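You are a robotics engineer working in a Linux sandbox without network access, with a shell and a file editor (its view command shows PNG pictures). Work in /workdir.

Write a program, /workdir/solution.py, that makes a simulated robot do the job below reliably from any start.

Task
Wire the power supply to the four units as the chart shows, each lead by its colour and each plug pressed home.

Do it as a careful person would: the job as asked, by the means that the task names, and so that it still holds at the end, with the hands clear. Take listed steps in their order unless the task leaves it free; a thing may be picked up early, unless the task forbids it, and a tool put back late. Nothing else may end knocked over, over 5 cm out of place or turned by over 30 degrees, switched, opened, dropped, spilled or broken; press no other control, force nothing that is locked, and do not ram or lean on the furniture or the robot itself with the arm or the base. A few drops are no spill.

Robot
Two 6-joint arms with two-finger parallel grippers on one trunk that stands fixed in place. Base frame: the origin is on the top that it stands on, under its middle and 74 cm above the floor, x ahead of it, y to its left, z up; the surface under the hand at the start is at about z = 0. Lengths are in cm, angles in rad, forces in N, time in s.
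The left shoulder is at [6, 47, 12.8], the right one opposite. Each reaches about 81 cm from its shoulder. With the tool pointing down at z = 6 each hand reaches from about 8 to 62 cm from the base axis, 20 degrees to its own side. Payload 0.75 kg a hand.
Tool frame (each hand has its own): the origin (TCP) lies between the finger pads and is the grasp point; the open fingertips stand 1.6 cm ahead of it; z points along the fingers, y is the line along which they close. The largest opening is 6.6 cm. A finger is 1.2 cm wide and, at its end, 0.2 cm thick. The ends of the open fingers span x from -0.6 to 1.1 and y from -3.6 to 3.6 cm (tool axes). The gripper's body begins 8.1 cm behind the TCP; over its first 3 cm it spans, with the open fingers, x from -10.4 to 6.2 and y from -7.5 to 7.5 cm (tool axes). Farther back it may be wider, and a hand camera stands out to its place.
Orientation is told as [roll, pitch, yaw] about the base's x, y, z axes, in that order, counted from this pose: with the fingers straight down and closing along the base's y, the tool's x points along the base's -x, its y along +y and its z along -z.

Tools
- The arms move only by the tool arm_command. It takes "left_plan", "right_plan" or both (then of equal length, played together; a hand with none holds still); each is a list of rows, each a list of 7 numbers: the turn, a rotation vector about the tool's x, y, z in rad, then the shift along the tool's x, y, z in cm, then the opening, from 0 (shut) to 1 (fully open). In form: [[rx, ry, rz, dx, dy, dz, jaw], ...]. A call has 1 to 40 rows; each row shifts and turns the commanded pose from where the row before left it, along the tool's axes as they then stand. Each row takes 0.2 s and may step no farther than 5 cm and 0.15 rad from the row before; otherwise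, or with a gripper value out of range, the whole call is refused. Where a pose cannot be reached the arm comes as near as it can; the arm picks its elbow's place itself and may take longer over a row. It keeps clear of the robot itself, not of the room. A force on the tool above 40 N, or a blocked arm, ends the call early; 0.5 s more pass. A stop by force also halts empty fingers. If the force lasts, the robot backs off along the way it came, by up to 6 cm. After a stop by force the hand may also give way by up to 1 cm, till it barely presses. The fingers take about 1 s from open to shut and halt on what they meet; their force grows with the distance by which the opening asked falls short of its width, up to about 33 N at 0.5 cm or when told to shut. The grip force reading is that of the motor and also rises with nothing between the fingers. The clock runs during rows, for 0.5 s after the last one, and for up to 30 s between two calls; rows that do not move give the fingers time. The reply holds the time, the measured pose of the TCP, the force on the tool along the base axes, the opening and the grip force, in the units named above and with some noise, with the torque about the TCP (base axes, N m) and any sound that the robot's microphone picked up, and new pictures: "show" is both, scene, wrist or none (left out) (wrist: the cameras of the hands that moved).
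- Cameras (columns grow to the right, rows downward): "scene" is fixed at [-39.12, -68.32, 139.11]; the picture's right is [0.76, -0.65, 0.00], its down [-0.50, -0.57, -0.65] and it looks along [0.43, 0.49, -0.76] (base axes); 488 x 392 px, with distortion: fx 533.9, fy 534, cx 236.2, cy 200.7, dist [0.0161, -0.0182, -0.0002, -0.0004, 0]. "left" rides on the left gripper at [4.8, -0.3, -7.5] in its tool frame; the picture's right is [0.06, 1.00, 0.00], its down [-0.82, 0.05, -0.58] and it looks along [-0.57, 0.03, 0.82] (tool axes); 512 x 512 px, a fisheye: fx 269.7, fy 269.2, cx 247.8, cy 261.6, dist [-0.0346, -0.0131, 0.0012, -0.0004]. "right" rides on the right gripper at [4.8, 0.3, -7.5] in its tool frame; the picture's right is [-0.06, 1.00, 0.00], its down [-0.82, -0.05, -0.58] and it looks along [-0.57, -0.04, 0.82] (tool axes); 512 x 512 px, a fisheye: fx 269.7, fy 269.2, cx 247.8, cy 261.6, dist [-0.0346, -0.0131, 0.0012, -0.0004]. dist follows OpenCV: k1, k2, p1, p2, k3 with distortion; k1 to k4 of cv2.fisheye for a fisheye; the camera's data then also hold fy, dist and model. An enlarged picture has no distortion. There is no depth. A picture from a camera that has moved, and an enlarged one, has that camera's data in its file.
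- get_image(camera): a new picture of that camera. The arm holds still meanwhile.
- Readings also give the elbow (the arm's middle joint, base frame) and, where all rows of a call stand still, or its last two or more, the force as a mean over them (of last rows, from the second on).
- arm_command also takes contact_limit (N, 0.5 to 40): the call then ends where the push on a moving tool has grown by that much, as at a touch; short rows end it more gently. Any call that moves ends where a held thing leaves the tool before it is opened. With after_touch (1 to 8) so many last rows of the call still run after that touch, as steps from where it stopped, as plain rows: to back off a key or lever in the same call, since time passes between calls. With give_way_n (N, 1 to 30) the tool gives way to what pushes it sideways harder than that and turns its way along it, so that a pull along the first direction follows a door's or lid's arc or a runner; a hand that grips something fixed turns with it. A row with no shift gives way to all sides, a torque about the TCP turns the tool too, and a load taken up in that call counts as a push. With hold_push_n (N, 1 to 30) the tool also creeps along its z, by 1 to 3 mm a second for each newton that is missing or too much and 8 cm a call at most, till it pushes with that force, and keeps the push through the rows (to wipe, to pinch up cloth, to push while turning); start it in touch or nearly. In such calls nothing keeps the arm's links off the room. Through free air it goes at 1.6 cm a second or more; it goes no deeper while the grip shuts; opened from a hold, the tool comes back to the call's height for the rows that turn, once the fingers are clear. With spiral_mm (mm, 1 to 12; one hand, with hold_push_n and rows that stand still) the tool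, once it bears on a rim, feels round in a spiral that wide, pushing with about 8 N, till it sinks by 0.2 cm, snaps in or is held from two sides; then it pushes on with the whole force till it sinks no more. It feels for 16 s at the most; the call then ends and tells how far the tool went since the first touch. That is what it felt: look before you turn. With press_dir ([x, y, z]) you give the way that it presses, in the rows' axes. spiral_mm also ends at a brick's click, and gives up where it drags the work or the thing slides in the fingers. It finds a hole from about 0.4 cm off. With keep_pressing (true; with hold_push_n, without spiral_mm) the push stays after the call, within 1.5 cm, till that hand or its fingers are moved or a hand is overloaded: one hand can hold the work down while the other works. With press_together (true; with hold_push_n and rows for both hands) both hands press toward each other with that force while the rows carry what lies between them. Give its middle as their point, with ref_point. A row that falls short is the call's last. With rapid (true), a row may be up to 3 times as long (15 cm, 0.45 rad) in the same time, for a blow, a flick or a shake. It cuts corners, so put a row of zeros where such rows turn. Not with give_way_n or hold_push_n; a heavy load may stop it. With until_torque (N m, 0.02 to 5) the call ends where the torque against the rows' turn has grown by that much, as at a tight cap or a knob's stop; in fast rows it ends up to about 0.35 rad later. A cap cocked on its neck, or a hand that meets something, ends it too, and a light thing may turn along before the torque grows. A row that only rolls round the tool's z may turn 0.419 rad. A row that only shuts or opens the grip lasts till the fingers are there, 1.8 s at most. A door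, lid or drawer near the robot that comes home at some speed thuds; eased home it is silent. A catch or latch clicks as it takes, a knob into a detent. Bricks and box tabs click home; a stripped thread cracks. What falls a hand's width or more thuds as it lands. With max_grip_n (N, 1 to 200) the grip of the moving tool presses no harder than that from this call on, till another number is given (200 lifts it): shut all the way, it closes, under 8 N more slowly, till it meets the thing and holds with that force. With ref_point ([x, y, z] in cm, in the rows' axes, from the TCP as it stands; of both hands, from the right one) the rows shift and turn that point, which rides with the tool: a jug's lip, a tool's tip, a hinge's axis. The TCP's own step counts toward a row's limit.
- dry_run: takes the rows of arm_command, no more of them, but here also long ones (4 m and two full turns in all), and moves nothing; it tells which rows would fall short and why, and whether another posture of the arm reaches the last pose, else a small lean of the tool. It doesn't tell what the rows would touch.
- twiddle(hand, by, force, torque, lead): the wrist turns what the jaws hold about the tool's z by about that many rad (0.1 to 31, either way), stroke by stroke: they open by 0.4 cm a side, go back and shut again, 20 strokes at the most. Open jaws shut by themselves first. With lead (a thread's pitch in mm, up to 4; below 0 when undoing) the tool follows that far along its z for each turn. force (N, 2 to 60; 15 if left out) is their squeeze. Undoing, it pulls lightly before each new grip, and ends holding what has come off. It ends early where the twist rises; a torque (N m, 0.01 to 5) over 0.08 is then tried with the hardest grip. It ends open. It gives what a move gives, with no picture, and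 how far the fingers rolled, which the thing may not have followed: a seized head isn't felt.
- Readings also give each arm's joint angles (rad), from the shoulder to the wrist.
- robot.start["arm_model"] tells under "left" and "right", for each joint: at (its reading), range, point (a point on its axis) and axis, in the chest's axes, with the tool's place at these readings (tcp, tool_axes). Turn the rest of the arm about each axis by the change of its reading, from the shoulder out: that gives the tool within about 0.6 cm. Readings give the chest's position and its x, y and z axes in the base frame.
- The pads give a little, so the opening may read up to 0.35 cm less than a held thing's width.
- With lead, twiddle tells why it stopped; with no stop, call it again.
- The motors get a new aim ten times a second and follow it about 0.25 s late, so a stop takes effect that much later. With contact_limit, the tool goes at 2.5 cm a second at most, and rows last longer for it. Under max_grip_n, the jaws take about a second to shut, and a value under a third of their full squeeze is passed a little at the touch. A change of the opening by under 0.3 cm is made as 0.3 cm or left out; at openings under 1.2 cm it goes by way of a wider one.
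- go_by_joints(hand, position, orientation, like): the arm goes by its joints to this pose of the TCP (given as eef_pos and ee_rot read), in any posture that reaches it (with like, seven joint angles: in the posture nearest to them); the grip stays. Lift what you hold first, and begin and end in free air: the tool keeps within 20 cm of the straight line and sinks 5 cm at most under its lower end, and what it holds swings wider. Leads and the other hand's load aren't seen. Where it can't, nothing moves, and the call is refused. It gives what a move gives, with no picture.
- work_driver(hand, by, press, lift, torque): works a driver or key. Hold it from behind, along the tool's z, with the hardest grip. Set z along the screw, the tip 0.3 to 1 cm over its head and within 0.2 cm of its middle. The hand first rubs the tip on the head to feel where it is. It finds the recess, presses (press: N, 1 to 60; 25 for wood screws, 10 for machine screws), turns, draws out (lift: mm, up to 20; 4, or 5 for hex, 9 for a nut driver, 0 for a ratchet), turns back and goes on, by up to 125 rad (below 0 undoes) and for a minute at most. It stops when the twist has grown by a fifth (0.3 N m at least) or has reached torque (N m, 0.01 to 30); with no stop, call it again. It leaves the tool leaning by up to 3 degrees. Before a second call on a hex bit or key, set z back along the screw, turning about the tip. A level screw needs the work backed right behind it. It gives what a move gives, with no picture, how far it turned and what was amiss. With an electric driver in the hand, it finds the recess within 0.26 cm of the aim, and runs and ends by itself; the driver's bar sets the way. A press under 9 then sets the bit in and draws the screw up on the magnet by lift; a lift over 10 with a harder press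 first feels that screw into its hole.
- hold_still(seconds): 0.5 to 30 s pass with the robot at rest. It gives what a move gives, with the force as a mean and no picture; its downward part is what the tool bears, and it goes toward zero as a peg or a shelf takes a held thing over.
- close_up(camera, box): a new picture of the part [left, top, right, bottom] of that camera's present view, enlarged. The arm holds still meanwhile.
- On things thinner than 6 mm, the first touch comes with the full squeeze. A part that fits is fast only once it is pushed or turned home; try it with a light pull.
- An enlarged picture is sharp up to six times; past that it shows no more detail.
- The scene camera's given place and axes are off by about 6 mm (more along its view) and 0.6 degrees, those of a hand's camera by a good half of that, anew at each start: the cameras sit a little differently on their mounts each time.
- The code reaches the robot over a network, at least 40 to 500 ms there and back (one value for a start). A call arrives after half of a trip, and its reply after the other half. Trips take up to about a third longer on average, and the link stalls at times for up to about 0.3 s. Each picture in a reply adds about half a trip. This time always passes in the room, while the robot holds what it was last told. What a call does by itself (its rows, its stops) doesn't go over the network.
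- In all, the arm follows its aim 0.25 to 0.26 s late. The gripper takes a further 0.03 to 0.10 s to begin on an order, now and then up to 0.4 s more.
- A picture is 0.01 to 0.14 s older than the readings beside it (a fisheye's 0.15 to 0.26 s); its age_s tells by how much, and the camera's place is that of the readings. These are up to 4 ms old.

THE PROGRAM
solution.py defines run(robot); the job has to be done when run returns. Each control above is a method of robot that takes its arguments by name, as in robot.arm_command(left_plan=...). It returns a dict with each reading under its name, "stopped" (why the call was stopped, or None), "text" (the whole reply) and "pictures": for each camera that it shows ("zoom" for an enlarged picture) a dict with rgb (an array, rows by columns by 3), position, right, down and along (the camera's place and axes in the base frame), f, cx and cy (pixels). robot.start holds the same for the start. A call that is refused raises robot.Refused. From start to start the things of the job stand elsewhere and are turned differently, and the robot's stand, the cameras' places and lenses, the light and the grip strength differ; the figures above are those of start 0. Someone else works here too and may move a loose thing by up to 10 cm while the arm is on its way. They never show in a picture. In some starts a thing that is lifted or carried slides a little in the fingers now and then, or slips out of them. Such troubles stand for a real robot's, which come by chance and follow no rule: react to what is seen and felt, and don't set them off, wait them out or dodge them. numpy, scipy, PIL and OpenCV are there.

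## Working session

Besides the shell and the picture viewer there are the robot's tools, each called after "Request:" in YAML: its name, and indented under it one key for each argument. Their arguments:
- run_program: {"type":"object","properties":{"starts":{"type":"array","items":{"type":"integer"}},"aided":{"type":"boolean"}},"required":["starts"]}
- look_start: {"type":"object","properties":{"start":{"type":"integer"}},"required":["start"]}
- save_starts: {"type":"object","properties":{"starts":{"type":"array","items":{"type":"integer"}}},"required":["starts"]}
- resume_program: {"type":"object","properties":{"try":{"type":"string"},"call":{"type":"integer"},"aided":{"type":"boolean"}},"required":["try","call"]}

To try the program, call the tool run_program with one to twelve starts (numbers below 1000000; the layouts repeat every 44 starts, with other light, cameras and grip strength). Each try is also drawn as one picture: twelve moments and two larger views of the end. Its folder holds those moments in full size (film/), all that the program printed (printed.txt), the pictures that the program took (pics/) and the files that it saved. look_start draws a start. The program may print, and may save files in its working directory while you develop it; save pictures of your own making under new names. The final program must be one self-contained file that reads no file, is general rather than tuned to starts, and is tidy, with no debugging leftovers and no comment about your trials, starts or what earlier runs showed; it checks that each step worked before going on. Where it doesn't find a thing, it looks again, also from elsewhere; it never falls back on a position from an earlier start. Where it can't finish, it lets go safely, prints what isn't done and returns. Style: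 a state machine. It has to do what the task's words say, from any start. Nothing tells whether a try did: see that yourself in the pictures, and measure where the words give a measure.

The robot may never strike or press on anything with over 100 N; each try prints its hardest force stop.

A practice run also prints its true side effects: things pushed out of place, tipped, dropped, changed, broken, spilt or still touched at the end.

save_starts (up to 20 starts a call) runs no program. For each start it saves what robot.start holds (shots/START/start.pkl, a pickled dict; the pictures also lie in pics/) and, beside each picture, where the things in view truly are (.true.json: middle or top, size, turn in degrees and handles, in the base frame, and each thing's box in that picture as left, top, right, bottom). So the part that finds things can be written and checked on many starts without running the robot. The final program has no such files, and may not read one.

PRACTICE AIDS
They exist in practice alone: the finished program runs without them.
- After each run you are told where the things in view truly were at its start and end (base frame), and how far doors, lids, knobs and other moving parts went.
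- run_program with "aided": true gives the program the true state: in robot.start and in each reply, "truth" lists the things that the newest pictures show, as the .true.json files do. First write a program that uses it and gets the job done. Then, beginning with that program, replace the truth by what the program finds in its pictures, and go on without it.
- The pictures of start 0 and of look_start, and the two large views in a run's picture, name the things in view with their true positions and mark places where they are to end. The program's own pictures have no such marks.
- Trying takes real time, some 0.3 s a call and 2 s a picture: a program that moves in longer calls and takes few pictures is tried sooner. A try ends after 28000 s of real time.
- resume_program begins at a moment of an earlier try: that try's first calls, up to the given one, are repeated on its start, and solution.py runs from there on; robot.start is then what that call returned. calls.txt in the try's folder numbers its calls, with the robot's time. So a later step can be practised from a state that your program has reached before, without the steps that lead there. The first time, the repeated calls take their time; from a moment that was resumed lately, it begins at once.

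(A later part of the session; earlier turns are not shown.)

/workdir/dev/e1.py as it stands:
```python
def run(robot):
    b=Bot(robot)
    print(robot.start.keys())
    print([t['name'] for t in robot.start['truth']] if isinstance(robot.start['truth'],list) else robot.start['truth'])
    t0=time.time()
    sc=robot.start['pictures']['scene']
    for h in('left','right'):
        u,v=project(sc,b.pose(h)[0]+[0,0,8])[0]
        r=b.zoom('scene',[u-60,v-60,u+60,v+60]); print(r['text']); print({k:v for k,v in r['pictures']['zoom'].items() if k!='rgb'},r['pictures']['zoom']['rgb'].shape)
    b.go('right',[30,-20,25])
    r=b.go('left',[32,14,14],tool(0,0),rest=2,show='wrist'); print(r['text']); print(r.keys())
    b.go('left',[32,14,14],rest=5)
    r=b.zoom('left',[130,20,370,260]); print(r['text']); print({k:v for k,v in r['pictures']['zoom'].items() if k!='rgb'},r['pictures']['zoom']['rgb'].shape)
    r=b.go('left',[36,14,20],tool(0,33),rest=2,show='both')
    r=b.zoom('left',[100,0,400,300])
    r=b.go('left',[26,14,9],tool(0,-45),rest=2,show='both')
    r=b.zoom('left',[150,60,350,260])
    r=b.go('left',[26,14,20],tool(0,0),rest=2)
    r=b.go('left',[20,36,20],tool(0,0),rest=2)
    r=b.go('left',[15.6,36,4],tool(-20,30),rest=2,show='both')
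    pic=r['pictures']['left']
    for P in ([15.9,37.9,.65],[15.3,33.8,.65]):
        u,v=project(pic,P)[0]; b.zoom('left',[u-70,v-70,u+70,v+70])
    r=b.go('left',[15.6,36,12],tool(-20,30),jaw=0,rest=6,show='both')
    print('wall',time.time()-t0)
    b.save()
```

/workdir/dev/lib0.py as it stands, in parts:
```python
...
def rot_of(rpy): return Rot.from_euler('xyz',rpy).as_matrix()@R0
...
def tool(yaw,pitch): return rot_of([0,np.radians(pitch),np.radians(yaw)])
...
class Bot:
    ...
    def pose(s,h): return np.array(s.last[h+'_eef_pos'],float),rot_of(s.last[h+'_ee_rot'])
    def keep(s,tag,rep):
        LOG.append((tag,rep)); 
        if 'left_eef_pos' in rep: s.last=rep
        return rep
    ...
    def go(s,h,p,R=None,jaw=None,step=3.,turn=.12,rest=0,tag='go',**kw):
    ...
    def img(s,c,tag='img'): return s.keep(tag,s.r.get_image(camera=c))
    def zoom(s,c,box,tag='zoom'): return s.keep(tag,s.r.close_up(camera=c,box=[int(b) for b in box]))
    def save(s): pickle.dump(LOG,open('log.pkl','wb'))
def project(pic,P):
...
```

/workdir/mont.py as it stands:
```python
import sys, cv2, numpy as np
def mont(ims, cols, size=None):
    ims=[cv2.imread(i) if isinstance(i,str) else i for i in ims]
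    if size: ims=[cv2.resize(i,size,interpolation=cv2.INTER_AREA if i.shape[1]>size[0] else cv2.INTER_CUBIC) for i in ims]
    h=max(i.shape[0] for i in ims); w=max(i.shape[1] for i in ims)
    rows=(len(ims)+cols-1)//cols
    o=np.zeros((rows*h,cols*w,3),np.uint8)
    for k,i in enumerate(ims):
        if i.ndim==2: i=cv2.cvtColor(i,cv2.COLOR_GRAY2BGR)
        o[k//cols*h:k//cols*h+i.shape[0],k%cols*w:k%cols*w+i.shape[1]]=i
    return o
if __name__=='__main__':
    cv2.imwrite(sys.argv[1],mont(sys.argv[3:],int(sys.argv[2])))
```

View /workdir/tmp/a.png

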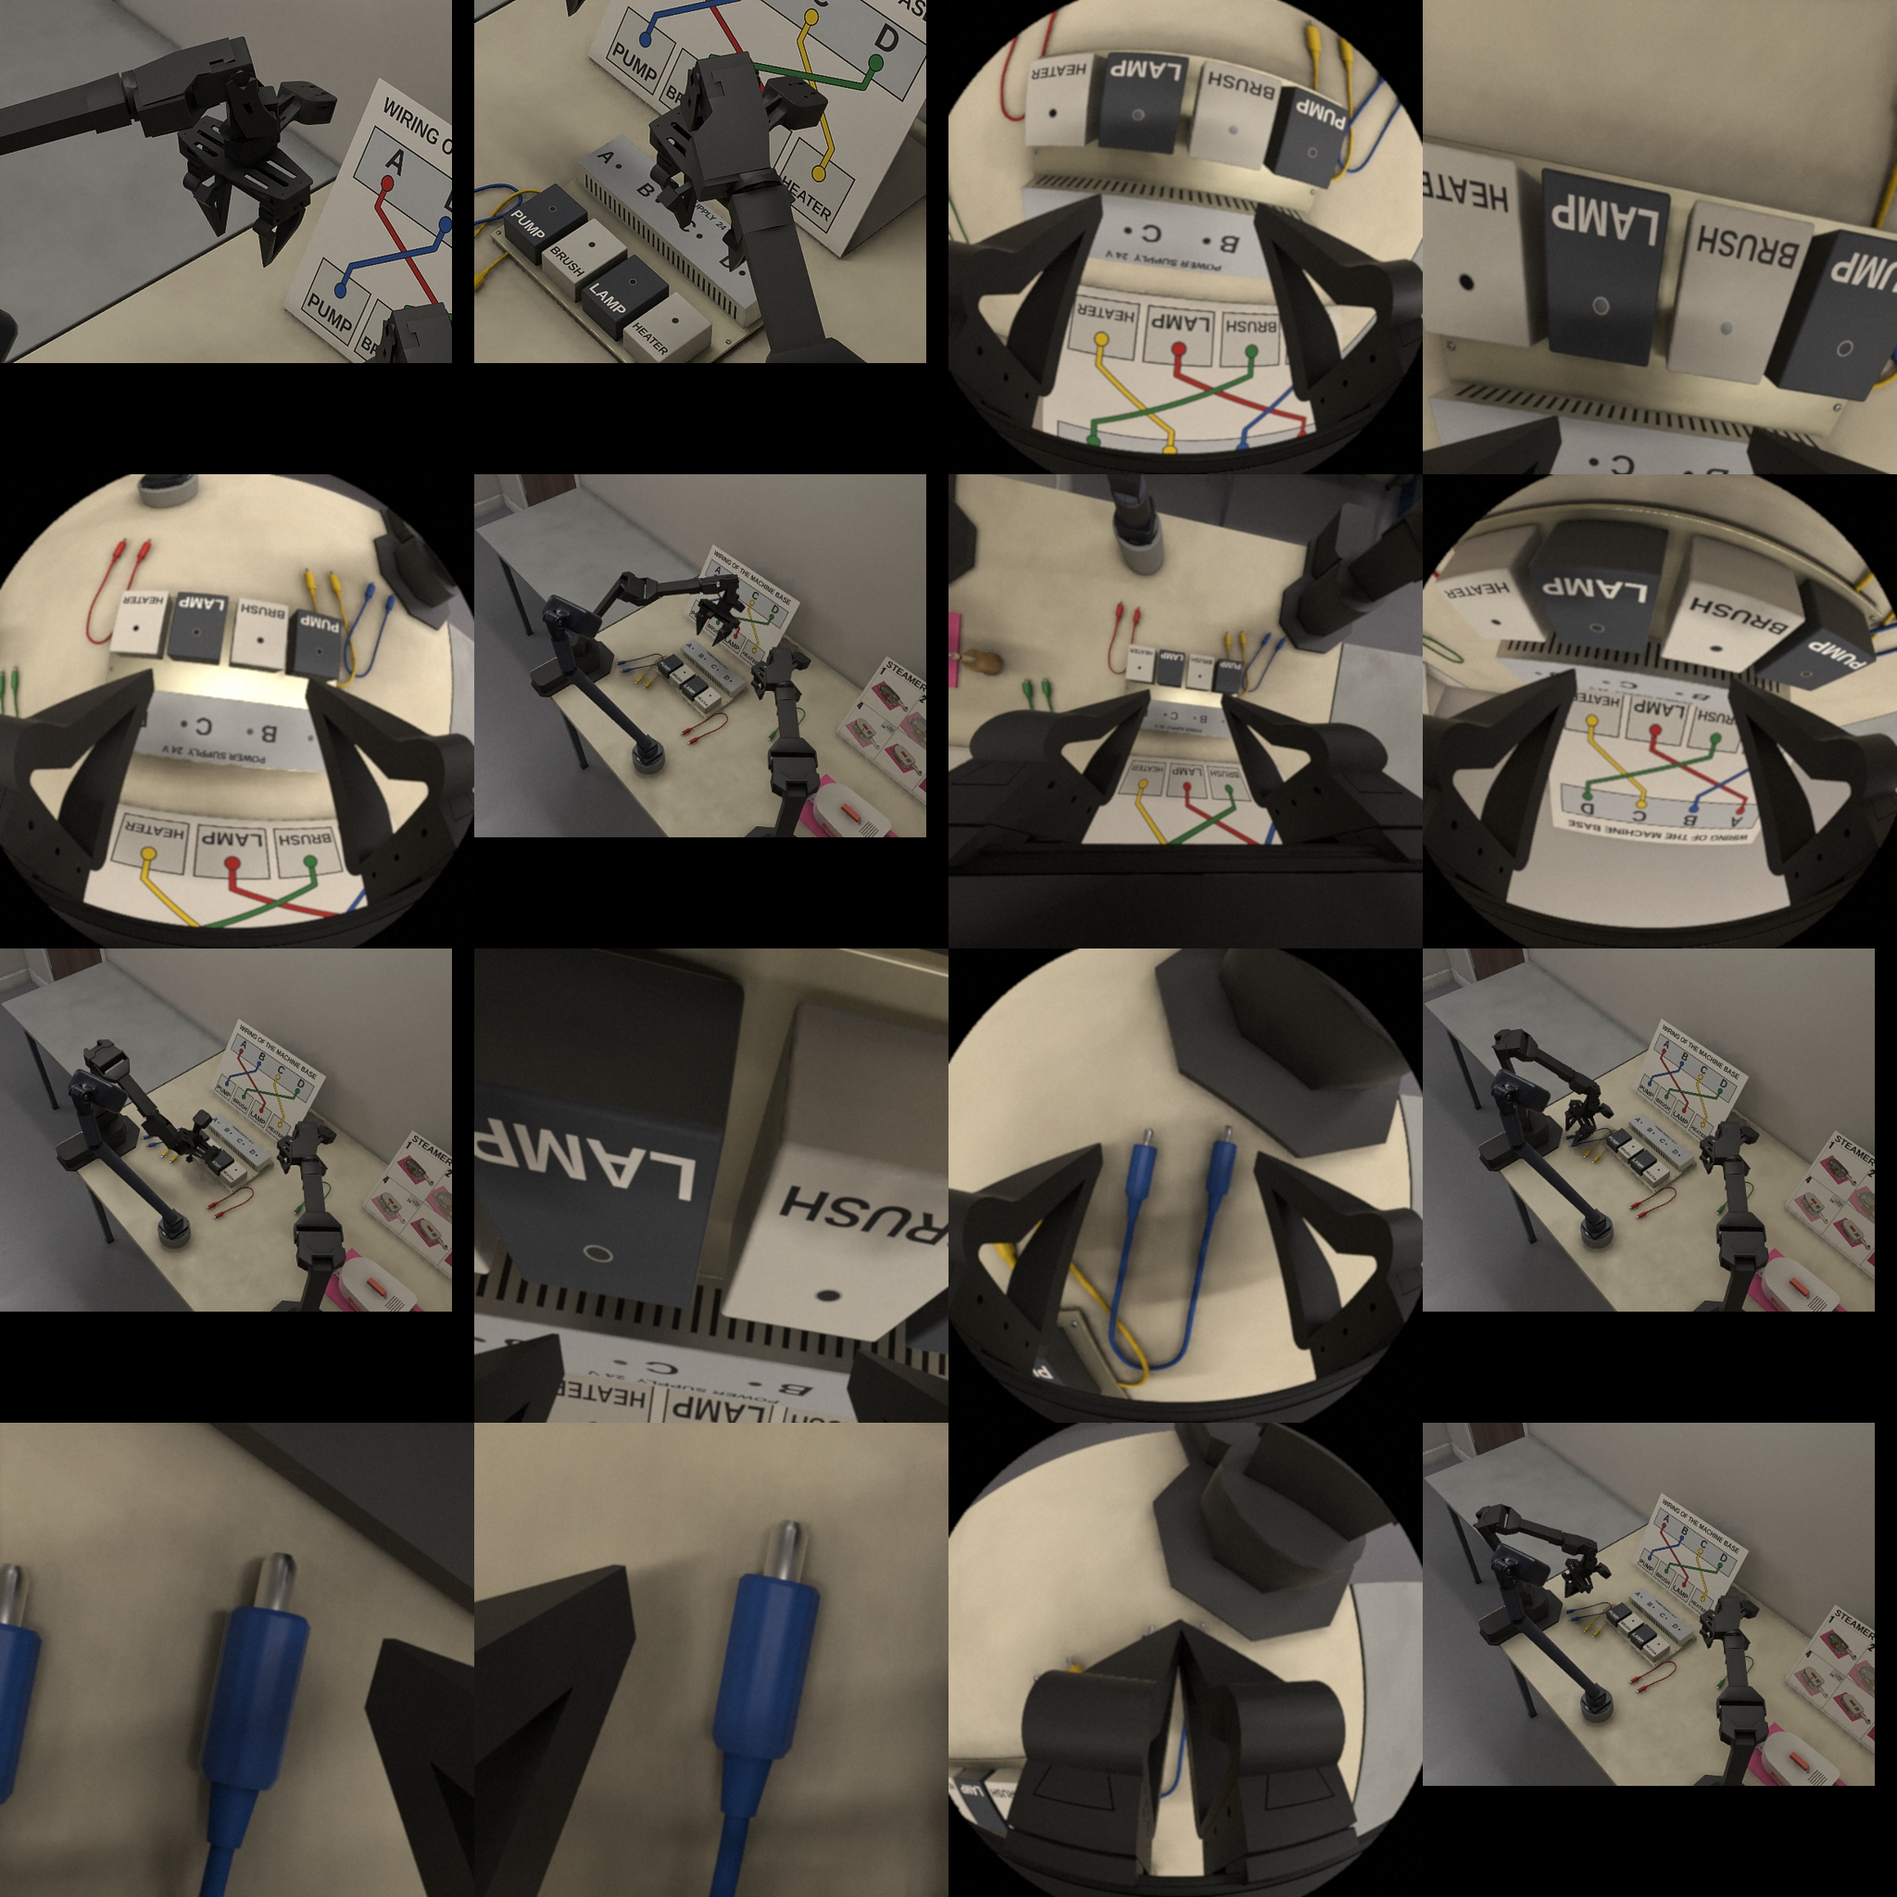

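```bash
cd /workdir; cat > dev/geo.py <<'E'
import sys; sys.path.insert(0,'/workdir/dev'); sys.path.insert(0,'/workdir')
from lib0 import *
from mont import mont
def ortho(pic,c,yaw,z,w=34,h=26,s=25):
    a=np.radians(yaw); ex=np.array([np.cos(a),np.sin(a),0]); ey=np.array([-np.sin(a),np.cos(a),0])
    u,v=np.meshgrid((np.arange(w*s)-w*s/2)/s,-(np.arange(h*s)-h*s/2)/s)
    P=np.array([c[0],c[1],z])+u[...,None]*ex+v[...,None]*ey
    m=project(pic,P.reshape(-1,3)).reshape(u.shape+(2,)).astype(np.float32)
    return cv2.remap(pic['rgb'],m[...,0],m[...,1],cv2.INTER_CUBIC)[...,::-1].copy()
E
python3 - <<'E'
import sys; sys.path.insert(0,'/workdir/dev')
from geo import *
L=pickle.load(open('runs/003_start0/log.pkl','rb'))
ims=[]
for i,c in((1,'zoom'),(3,'left'),(6,'left'),(7,'zoom')):
    im=ortho(L[i][1]['pictures'][c],(32.8,13.7),-90,4.6)
    for k in range(-16,17,2): cv2.line(im,(425+25*k,0),(425+25*k,12),(0,0,255),1); cv2.putText(im,str(k),(415+25*k,25),0,.4,(0,0,255))
    for k in range(-12,13,2): cv2.line(im,(0,325-25*k),(12,325-25*k),(0,0,255),1); cv2.putText(im,str(k),(15,330-25*k),0,.4,(0,0,255))
    ims.append(im)
cv2.imwrite('tmp/a.png',mont(ims,2))
E
```

```text
(no output)
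```

View /workdir/tmp/a.png

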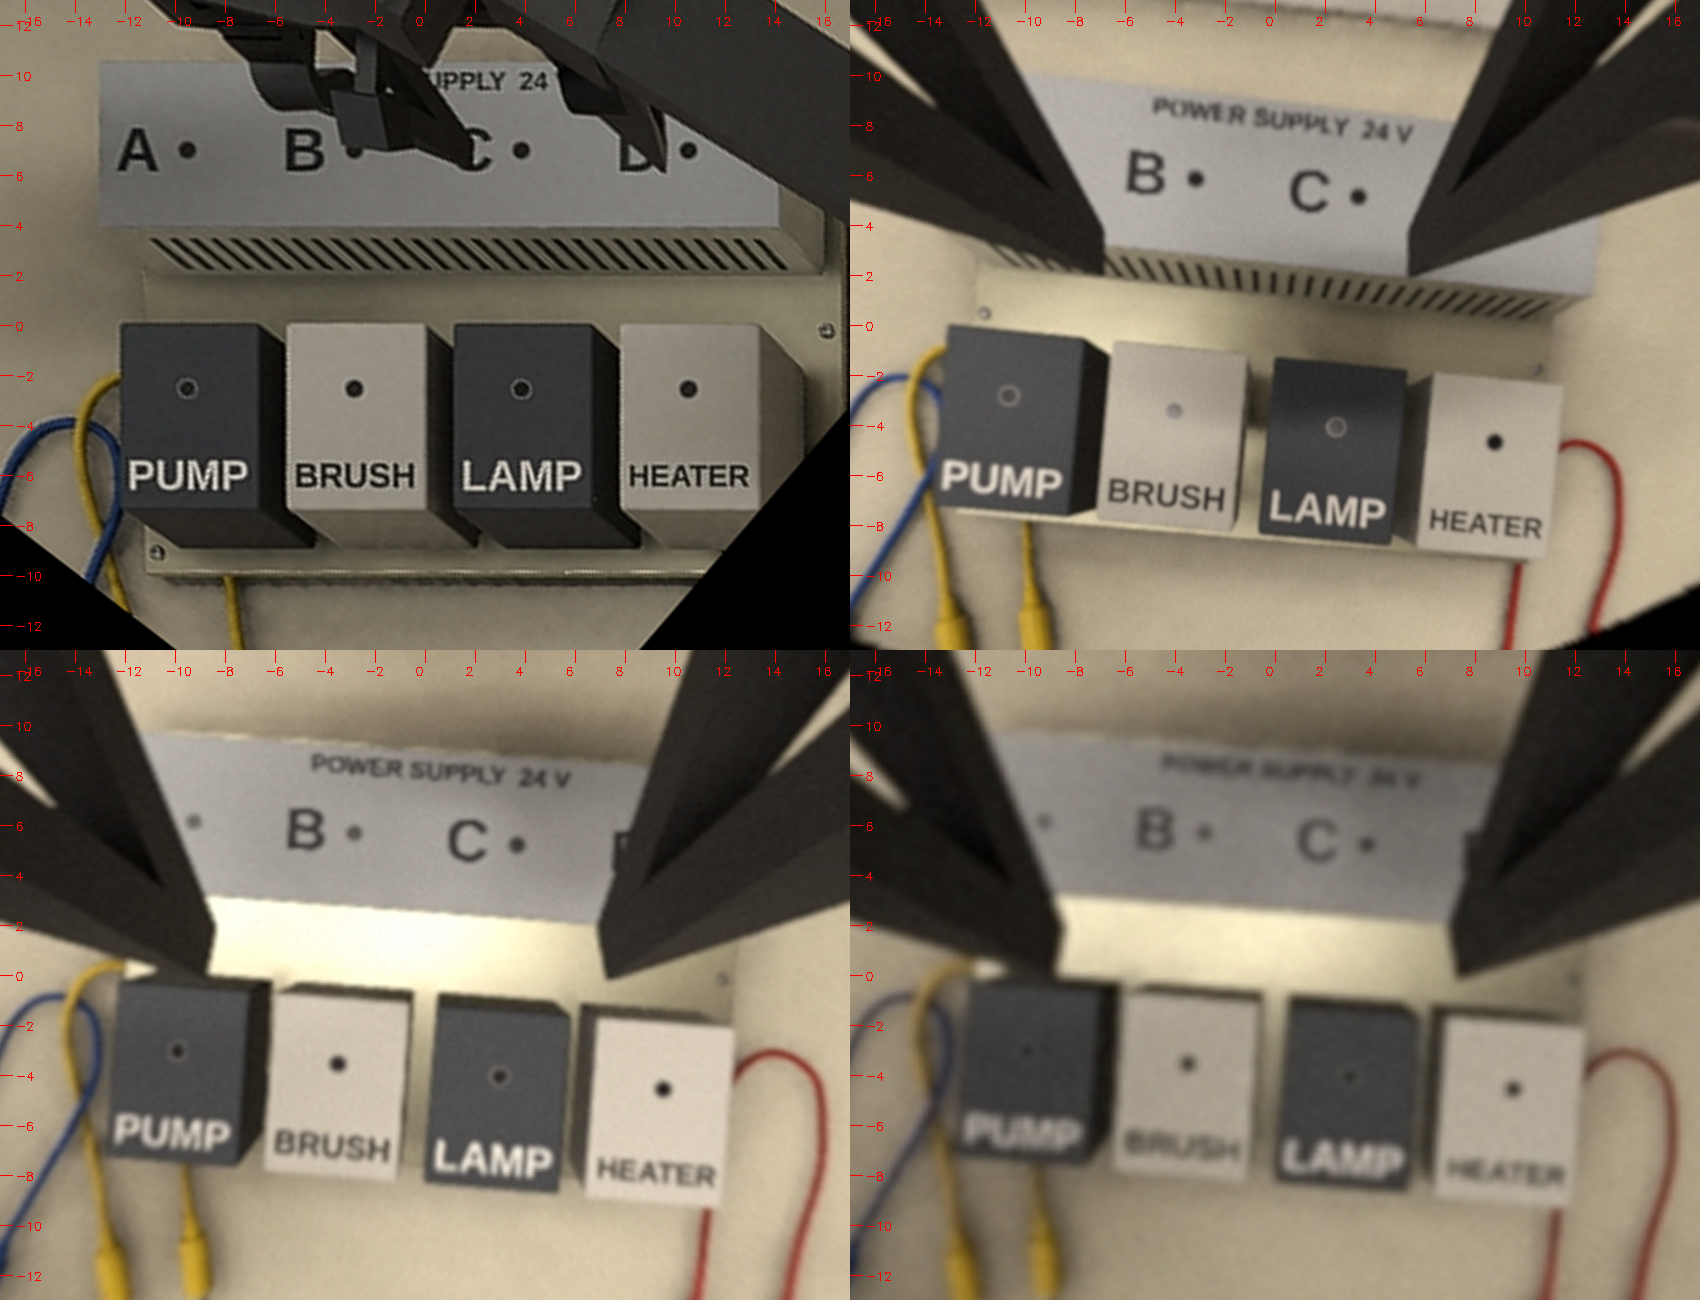

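```bash
cd /workdir; cat >> dev/lib0.py <<'E'
def truth(rep,name): return [t for t in rep.get('truth',[]) if t['name']==name]
def socket_xy(base,row,col):
    a=np.radians(base['yaw']); ex=np.array([np.cos(a),np.sin(a),0]); ey=np.array([-np.sin(a),np.cos(a),0])
    return np.array([*base['centre'][:2],4.6])+ex*(col-1.5)*6.66+ey*(5.6,-3.9)[row]
E
cat > dev/e2.py <<'E'
def run(robot):
    b=Bot(robot); st=robot.start
    base=truth(st,'machine base')[0]
    pl=max(truth(st,'yellow plug'),key=lambda t:t['centre'][1])
    yaw=pl['yaw']-90; tilt=38
    R=tool(yaw,tilt); c=np.array(pl['centre']); 
    g=c-R[:,2]*1.2
    b.go('right',[25,-10,14],rot_of([np.radians(75),0,0])@Rot.from_euler('z',-90,degrees=True).as_matrix())
    b.go('left',g+[0,0,12],tool(yaw,20),jaw=.55)
    r=b.go('left',g+[0,0,3],R,rest=2,show='wrist')
    r=b.go('left',g+[0,0,.6],R,rest=2,show='wrist')
    r=b.go('left',g+[0,0,-1.5],R,step=.3,contact_limit=5,show='wrist'); print(r['text'][:300])
    b.cmd['left']=(b.pose('left')[0],R)
    r=b.go('left',b.cmd['left'][0],R,jaw=0,rest=5,show='wrist'); print(truth(r,'yellow plug'))
    b.zoom('left',[200,130,300,230])
    r=b.go('left',g+[0,0,9],R,rest=2,show='both'); print(truth(r,'yellow plug'))
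    b.zoom('left',[200,130,300,230])
    r=b.go('left',[32,30,13],tool(yaw,tilt-90),rest=2,show='both'); print(truth(r,'yellow plug'))
    b.zoom('left',[200,130,300,230])
    u,v=project(r['pictures']['scene'],[32,30,8])[0]; b.zoom('scene',[u-80,v-65,u+80,v+65])
    s=socket_xy(base,1,3)
    R=tool(0,tilt-90)
    r=b.go('left',s+[0,0,7]-R[:,2]*1.2,R,rest=2,show='both'); print(truth(r,'yellow plug'),s)
    r=b.go('left',s+[0,0,4]-R[:,2]*1.2,R,rest=2,show='both'); print(truth(r,'yellow plug'))
    b.zoom('left',[190,110,310,230])
    u,v=project(r['pictures']['scene'],s)[0]; b.zoom('scene',[u-80,v-65,u+80,v+65])
    r=b.img('right')
    b.save()
E
cat dev/lib0.py dev/e2.py > solution.py
```

```text
(no output)
```

Request:
run_program:
  starts: [15]
  aided: true

```text
start 15: the program ran to its end; ended at 31 s after 17 calls; force stops 0; side effects: rack yellow c is still touched; picture: runs/004_start15/film.png
truly, at the start (base frame, cm): red lead middle [37.4, -15.4, 0.3]; red plug middle [31.6, -8.4, 0.7], turned 53.0 degrees; red plug middle [29.0, -11.8, 0.7], turned 53.0 degrees; blue lead middle [46.5, 44.8, 0.3]; blue plug middle [37.4, 43.8, 0.7], turned 110.0 degrees; blue plug middle [38.8, 39.9, 0.7], turned 110.0 degrees; yellow lead middle [41.3, 29.2, 0.3]; yellow plug middle [32.9, 32.7, 0.7], turned 81.0 degrees; yellow plug middle [32.2, 28.6, 0.7], turned 81.0 degrees; green lead middle [27.4, -15.7, 0.3]; green plug middle [18.6, -12.8, 0.7], turned 90.0 degrees; green plug middle [18.6, -16.9, 0.7], turned 90.0 degrees; machine base middle [34.9, 10.4, 2.3], turned -95.0 degrees; wiring chart middle [59.6, 0.1, 13.3], turned -95.0 degrees; new temperature probe middle [29.7, -34.8, 2.8], turned -95.0 degrees; probe holder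 middle [29.7, -34.8, 1.2], turned -95.0 degrees
truly, at the end (base frame, cm): red lead middle [37.4, -15.4, 0.3]; red plug middle [31.6, -8.4, 0.7], turned 53.0 degrees; red plug middle [29.0, -11.8, 0.7], turned 53.0 degrees; blue lead middle [46.5, 44.8, 0.3]; blue plug middle [37.4, 43.8, 0.7], turned 110.0 degrees; blue plug middle [38.8, 39.9, 0.7], turned 110.0 degrees; yellow lead middle [31.4, 11.2, 9.2]; yellow plug middle [29.3, 0.0, 8.1], turned 98.0 degrees; yellow plug middle [33.8, 25.4, 3.2], turned -12.0 degrees; green lead middle [27.4, -15.7, 0.3]; green plug middle [18.6, -12.8, 0.7], turned 90.0 degrees; green plug middle [18.6, -16.9, 0.7], turned 90.0 degrees; machine base middle [34.9, 10.4, 2.3], turned -95.0 degrees; wiring chart middle [59.6, 0.1, 13.3], turned -95.0 degrees
 -0.738 -0.254] F [4.3, -1.4, 1.0] open 3.61 stop stopped in row 6 (left hand): the force on the tool changed by as much as was asked; the commanded pose now lies on the row's line, as far along as the tool got
t: 11.9
left_eef_pos: [34.08, 32.31, 1.89]
left_ee_rot: [-0.009, 0.649, -0.167]
left_contact_force: [4.3, -1.4, 1.0]
left_moment: [-0.31, -0.22, 0.04]
left_opening: 3.61
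left_gripper_force: 0.2
left_joint angles: [0.391, 0.501, 0.0, 1.733, 0.145, 1.545, 0.175]
left_elbow: [24.19, 39.51, 36.3]
right_
go left t=14.5 to [34.08 32.31  1.89] err [-0.08 -0.16  0.01] rot [-0.356 -0.768 -0.394] F [1.4, -0.7, -0.4] open 1.17 stop None
[{'name': 'yellow plug', 'centre': [32.8, 32.3, 0.6], 'size': [1.3, 1.3, 4.6], 'yaw': 78.0, 'tilt': 90, 'foot_top_z': [-0.1, 1.4]}, {'name': 'yellow plug', 'centre': [32.2, 28.6, 0.7], 'size': [1.3, 1.3, 4.6], 'yaw': 81.0, 'tilt': 90, 'foot_top_z': [0.0, 1.3]}]
go left t=17.1 to [33.63  32.584 10.646] err [-0.59   0.276 -0.576] rot [ 0.132  0.256 -0.238] F [0.7, -0.7, -7.4] open 1.17 stop None
[{'name': 'yellow plug', 'centre': [31.8, 33.0, 8.9], 'size': [1.3, 1.3, 4.6], 'yaw': 78.0, 'tilt': 91, 'foot_top_z': [8.1, 9.7]}, {'name': 'yellow plug', 'centre': [31.5, 28.0, 0.8], 'size': [1.3, 1.3, 4.6], 'yaw': 94.0, 'tilt': 85, 'foot_top_z': [-0.4, 1.9]}]
go left t=22.1 to [32 30 13] err [-0.05  0.07  0.01] rot [ 0.11  -0.855  0.036] F [6.7, -5.4, 0.3] open 1.17 stop None
[{'name': 'yellow plug', 'centre': [32.2, 28.9, 12.1], 'size': [1.3, 1.3, 4.6], 'yaw': 89.0, 'tilt': 2, 'foot_top_z': [9.7, 14.4]}, {'name': 'yellow plug', 'centre': [33.9, 25.8, 2.1], 'size': [1.3, 1.3, 4.6], 'yaw': 120.0, 'tilt': 24, 'foot_top_z': [-0.3, 4.6]}]
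go left t=26.7 to [29.199  0.788 12.339] err [-0.019  0.612 -0.169] rot [ 0.312 -0.999  0.237] F [-1.0, 13.1, -0.7] open 1.17 stop None
[{'name': 'yellow plug', 'centre': [29.3, 0.4, 10.8], 'size': [1.3, 1.3, 4.6], 'yaw': 98.0, 'tilt': 2, 'foot_top_z': [8.5, 13.2]}, {'name': 'yellow plug', 'centre': [33.8, 25.4, 3.3], 'size': [1.3, 1.3, 4.6], 'yaw': -12.0, 'tilt': 58, 'foot_top_z': [1.4, 5.2]}] [30.144  0.788  4.6  ]
go left t=28.5 to [29.199  0.788  9.339] err [-0.019  0.192  0.151] rot [-0.137 -0.884  0.105] F [-0.5, -1.4, 3.2] open 1.17 stop None
[{'name': 'yellow plug', 'centre': [29.3, 0.0, 8.1], 'size': [1.3, 1.3, 4.6], 'yaw': 98.0, 'tilt': 1, 'foot_top_z': [5.8, 10.5]}, {'name': 'yellow plug', 'centre': [33.8, 25.4, 3.2], 'size': [1.3, 1.3, 4.6], 'yaw': -12.0, 'tilt': 57, 'foot_top_z': [1.3, 5.2]}]
```

```bash
cd /workdir/runs/004_start15; grep '^go' printed.txt | head -6; ls pics/*.png | tr '\n' ' '; cd pics; python3 /workdir/mont.py /workdir/tmp/a.png 4 $(ls *.png | grep -v 000_ | tail -n +3| head -16)
```

```text
go right t=4.1 to [ 25 -10  14] err [0.09 0.08 0.65] rot [ 0.532 -0.702 -0.011] F [1.4, 2.5, 4.5] open 6.6 stop None
go left t=6.3 to [33.63  32.584 13.646] err [ 0.29  -0.054  0.354] rot [-0.125 -0.796  0.176] F [0.7, -0.4, 4.2] open 3.61 stop None
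go left t=8.1 to [33.63  32.584  4.646] err [ 0.03  -0.354  0.144] rot [ 0.356 -0.358 -0.025] F [-9.3, 3.6, 0.5] open 3.61 stop None
go left t=9.8 to [33.63  32.584  2.246] err [ 0.46  -0.284  0.444] rot [-0.218 -0.791 -0.04 ] F [2.1, -0.9, 3.5] open 3.61 stop None
go left t=11.9 to [33.63  32.584  0.146] err [ 0.45  -0.274  1.744] rot [-0.535 -0.738 -0.254] F [4.3, -1.4, 1.0] open 3.61 stop stopped in row 6 (left hand): the force on the tool changed by as much as was asked; the commanded pose now lies on the row's line, as far along as the tool got
go left t=14.5 to [34.08 32.31  1.89] err [-0.08 -0.16  0.01] rot [-0.356 -0.768 -0.394] F [1.4, -0.7, -0.4] open 1.17 stop None
pics/000_left.png pics/000_right.png pics/000_scene.png pics/004_left.png pics/005_left.png pics/006_left.png pics/008_left.png pics/009_zoom.png pics/010_left.png pics/010_scene.png pics/011_zoom.png pics/012_left.png pics/012_scene.png pics/013_zoom.png pics/014_zoom.png pics/015_left.png pics/015_scene.png pics/016_left.png pics/016_scene.png pics/017_zoom.png pics/018_zoom.png pics/019_right.png 
```

View /workdir/tmp/a.png

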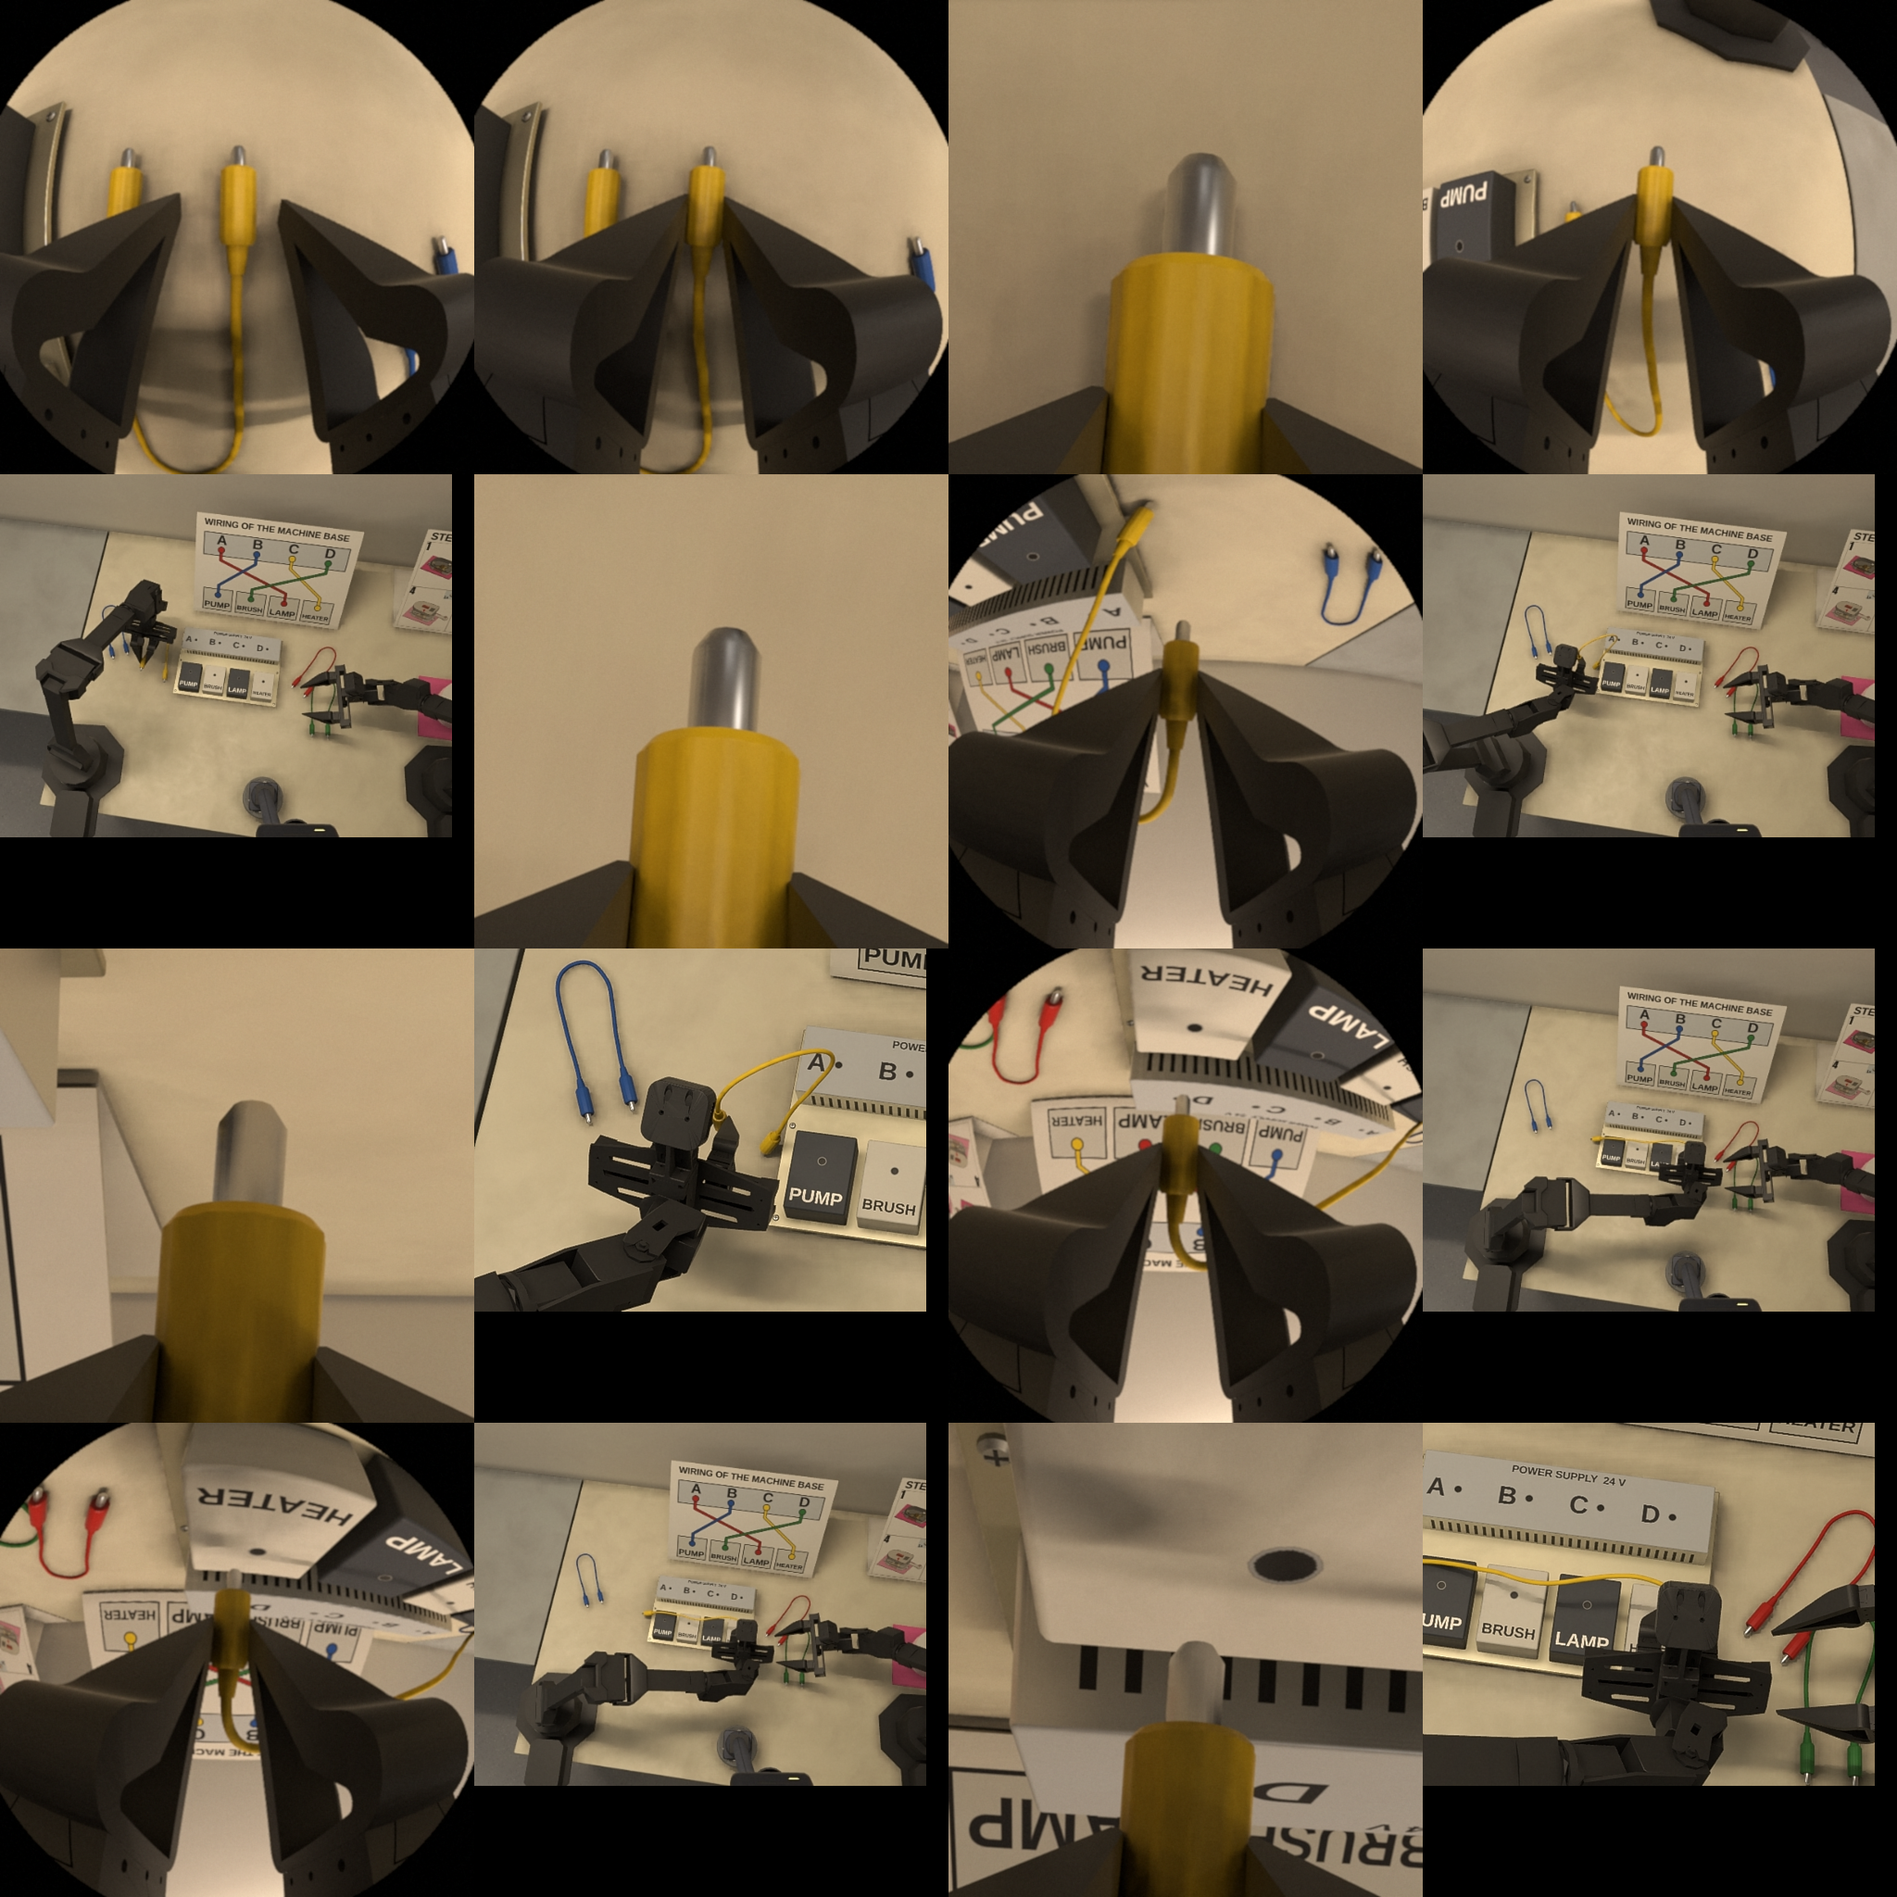

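```bash
cd /workdir; cat runs/004_start15/calls.txt | tr '\n' ';'; cat > dev/e3.py <<'E'
def run(robot):
    b=Bot(robot); b.jaw['left']=0
    p,R=b.pose('left')
    def look():
        r=b.zoom('left',[190,110,310,230]); print('   ',truth(r,'yellow plug'), b.pose('left')[0])
    r=b.go('left',p+[.6,.9,-.5],R,rest=2); look()
    r=b.go('left',p+[.6,.9,-2.5],R,step=.2,contact_limit=3); look()
    dn=[float(x) for x in R.T@[0,0,-1]]
    r=b.keep('sp',robot.arm_command(left_plan=[[0]*7]*3,hold_push_n=10,spiral_mm=6,press_dir=dn)); print(r['text'][:700]); look()
    r=b.keep('sp',robot.arm_command(left_plan=[[0]*7]*10,hold_push_n=25,press_dir=dn)); print(r['text'][:700]); look()
    r=b.keep('sp',robot.arm_command(left_plan=[[0]*6+[.45]]*4)); print(r['text'][:300]); look()
    b.cmd['left']=b.pose('left'); b.jaw['left']=.45
    p,R=b.pose('left')
    r=b.go('left',p-R[:,2]*7,R,rest=2,show='both'); print(truth(r,'yellow plug'))
    r=b.go('left',[22,20,22],tool(0,0),jaw=1,rest=2,show='both'); print(truth(r,'yellow plug'))
    u,v=project(r['pictures']['scene'],[33,12,5])[0]; b.zoom('scene',[u-90,v-72,u+90,v+72])
    b.save()
E
cat dev/lib0.py dev/e3.py > solution.py
```

```text
1 4.1 s arm_command;2 6.3 s arm_command;3 8.1 s arm_command;4 9.8 s arm_command;5 11.9 s arm_command;6 14.5 s arm_command;7 15.1 s close_up;8 17.1 s arm_command;9 17.8 s close_up;10 22.1 s arm_command;11 22.8 s close_up;12 23.3 s close_up;13 26.7 s arm_command;14 28.5 s arm_command;15 29.2 s close_up;16 29.8 s close_up;17 30.3 s get_image;
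```

Request:
resume_program:
  try: "004_start15"
  call: 17
  aided: true

```text
start 15: the program ran to its end; ended at 55 s after 13 calls; force stops 0; side effects: none; picture: runs/005_start15/film.png
truly, at the start (base frame, cm): red lead middle [37.4, -15.4, 0.3]; red plug middle [31.6, -8.4, 0.7], turned 53.0 degrees; red plug middle [29.0, -11.8, 0.7], turned 53.0 degrees; blue lead middle [46.5, 44.8, 0.3]; blue plug middle [37.4, 43.8, 0.7], turned 110.0 degrees; blue plug middle [38.8, 39.9, 0.7], turned 110.0 degrees; yellow lead middle [41.3, 29.2, 0.3]; yellow plug middle [32.9, 32.7, 0.7], turned 81.0 degrees; yellow plug middle [32.2, 28.6, 0.7], turned 81.0 degrees; green lead middle [27.4, -15.7, 0.3]; green plug middle [18.6, -12.8, 0.7], turned 90.0 degrees; green plug middle [18.6, -16.9, 0.7], turned 90.0 degrees; machine base middle [34.9, 10.4, 2.3], turned -95.0 degrees; wiring chart middle [59.6, 0.1, 13.3], turned -95.0 degrees; new temperature probe middle [29.7, -34.8, 2.8], turned -95.0 degrees; probe holder middle [29.7, -34.8, 1.2], turned -95.0 degrees
truly, at the end (base frame, cm): red lead middle [37.4, -15.4, 0.3]; red plug middle [31.6, -8.4, 0.7], turned 53.0 degrees; red plug middle [29.0, -11.8, 0.7], turned 53.0 degrees; blue lead middle [46.5, 44.8, 0.3]; blue plug middle [37.4, 43.8, 0.7], turned 110.0 degrees; blue plug middle [38.8, 39.9, 0.7], turned 110.0 degrees; yellow lead middle [31.6, 11.9, 8.8]; yellow plug middle [30.0, 0.8, 6.4], turned 97.0 degrees; yellow plug middle [34.0, 25.1, 1.9], turned -21.0 degrees; green lead middle [27.4, -15.7, 0.3]; green plug middle [18.6, -12.8, 0.7], turned 90.0 degrees; green plug middle [18.6, -16.9, 0.7], turned 90.0 degrees; machine base middle [34.9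, 10.4, 2.3], turned -95.0 degrees; probe holder middle [29.7, -34.8, 1.2], turned -95.0 degrees; wiring chart middle [59.6, 0.1, 13.3], turned -95.0 degrees
9]}, {'name': 'yellow plug', 'centre': [33.9, 25.1, 2.0], 'size': [1.3, 1.3, 4.6], 'yaw': -15.0, 'tilt': 44, 'foot_top_z': [-0.2, 4.2]}] [29.79  1.76  7.85]
t: 45.9
left_eef_pos: [30.14, 1.78, 7.6]
left_ee_rot: [0.035, -0.981, -0.011]
left_contact_force: [-8.0, 13.4, 25.4]
left_mean force: [-7.5, 10.62, 19.86]
left_moment: [0.55, -0.03, 0.24]
left_opening: 1.14
left_gripper_force: 33.2
left_joint angles: [1.407, 0.565, 0.0, 1.576, -1.11, 1.166, 1.983]
left_elbow: [9.4, 26.2, 34.89]
right_eef_pos: [25.05, -9.98, 14.57]
right_ee_rot: [-0.044, -1.319, 1.618]
right_contact_force: [0.6, 0.0, -1.8]
right_mean force: [0.4, -0.19, -2.12]
right_moment: [0.33, 0.06, 0.13]
right_opening: 6.6
right_gripper_force: 0.1
right_joint angles: [0.747, 0.03, 0.0, 2.419, 2.025, 0.913, -2.519]
right_elbow: [11.01, -42.3, 42.61]
left joints allow a turn about the tool
    [{'name': 'yellow plug', 'centre': [30.2, 0.8, 6.4], 'size': [1.3, 1.3, 4.6], 'yaw': 94.0, 'tilt': 9, 'foot_top_z': [4.0, 8.8]}, {'name': 'yellow plug', 'centre': [33.9, 25.1, 2.0], 'size': [1.3, 1.3, 4.6], 'yaw': -16.0, 'tilt': 43, 'foot_top_z': [-0.3, 4.2]}] [30.14  1.78  7.6 ]
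t: 48.3
left_eef_pos: [30.07, 1.39, 6.52]
left_ee_rot: [-0.014, -0.971, 0.026]
left_contact_force: [-0.6, 1.9, 11.9]
left_mean force: [-1.59, 3.03, 13.18]
left_moment: [0.12, -0.11, 0.28]
left_opening: 2.95
left_gripper_force: 0.0
left_joint angles: [1.407, 0.585, 0.0, 1.578, -1.115, 1.136, 2.021]
l
    [{'name': 'yellow plug', 'centre': [30.0, 0.8, 6.4], 'size': [1.3, 1.3, 4.6], 'yaw': 97.0, 'tilt': 4, 'foot_top_z': [4.1, 8.8]}, {'name': 'yellow plug', 'centre': [34.0, 25.1, 1.9], 'size': [1.3, 1.3, 4.6], 'yaw': -21.0, 'tilt': 43, 'foot_top_z': [-0.3, 4.2]}] [30.07  1.39  6.52]
go left t=50.7 to [24.292  1.338 10.471] err [ 0.158  0.442 -2.291] rot [2.134 1.263 0.244] F [0.8, -11.3, -4.8] open 2.95 stop None
[{'name': 'yellow plug', 'centre': [30.0, 0.8, 6.4], 'size': [1.3, 1.3, 4.6], 'yaw': 97.0, 'tilt': 4, 'foot_top_z': [4.1, 8.8]}, {'name': 'yellow plug', 'centre': [34.0, 25.1, 1.9], 'size': [1.3, 1.3, 4.6], 'yaw': -21.0, 'tilt': 43, 'foot_top_z': [-0.3, 4.2]}]
go left t=54.2 to [22 20 22] err [ 0.1  -0.08 -1.56] rot [2.001 1.666 0.257] F [0.6, -0.8, -5.9] open 6.6 stop None
[{'name': 'yellow plug', 'centre': [30.0, 0.8, 6.4], 'size': [1.3, 1.3, 4.6], 'yaw': 97.0, 'tilt': 4, 'foot_top_z': [4.1, 8.8]}, {'name': 'yellow plug', 'centre': [34.0, 25.1, 1.9], 'size': [1.3, 1.3, 4.6], 'yaw': -21.0, 'tilt': 43, 'foot_top_z': [-0.3, 4.2]}]
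```

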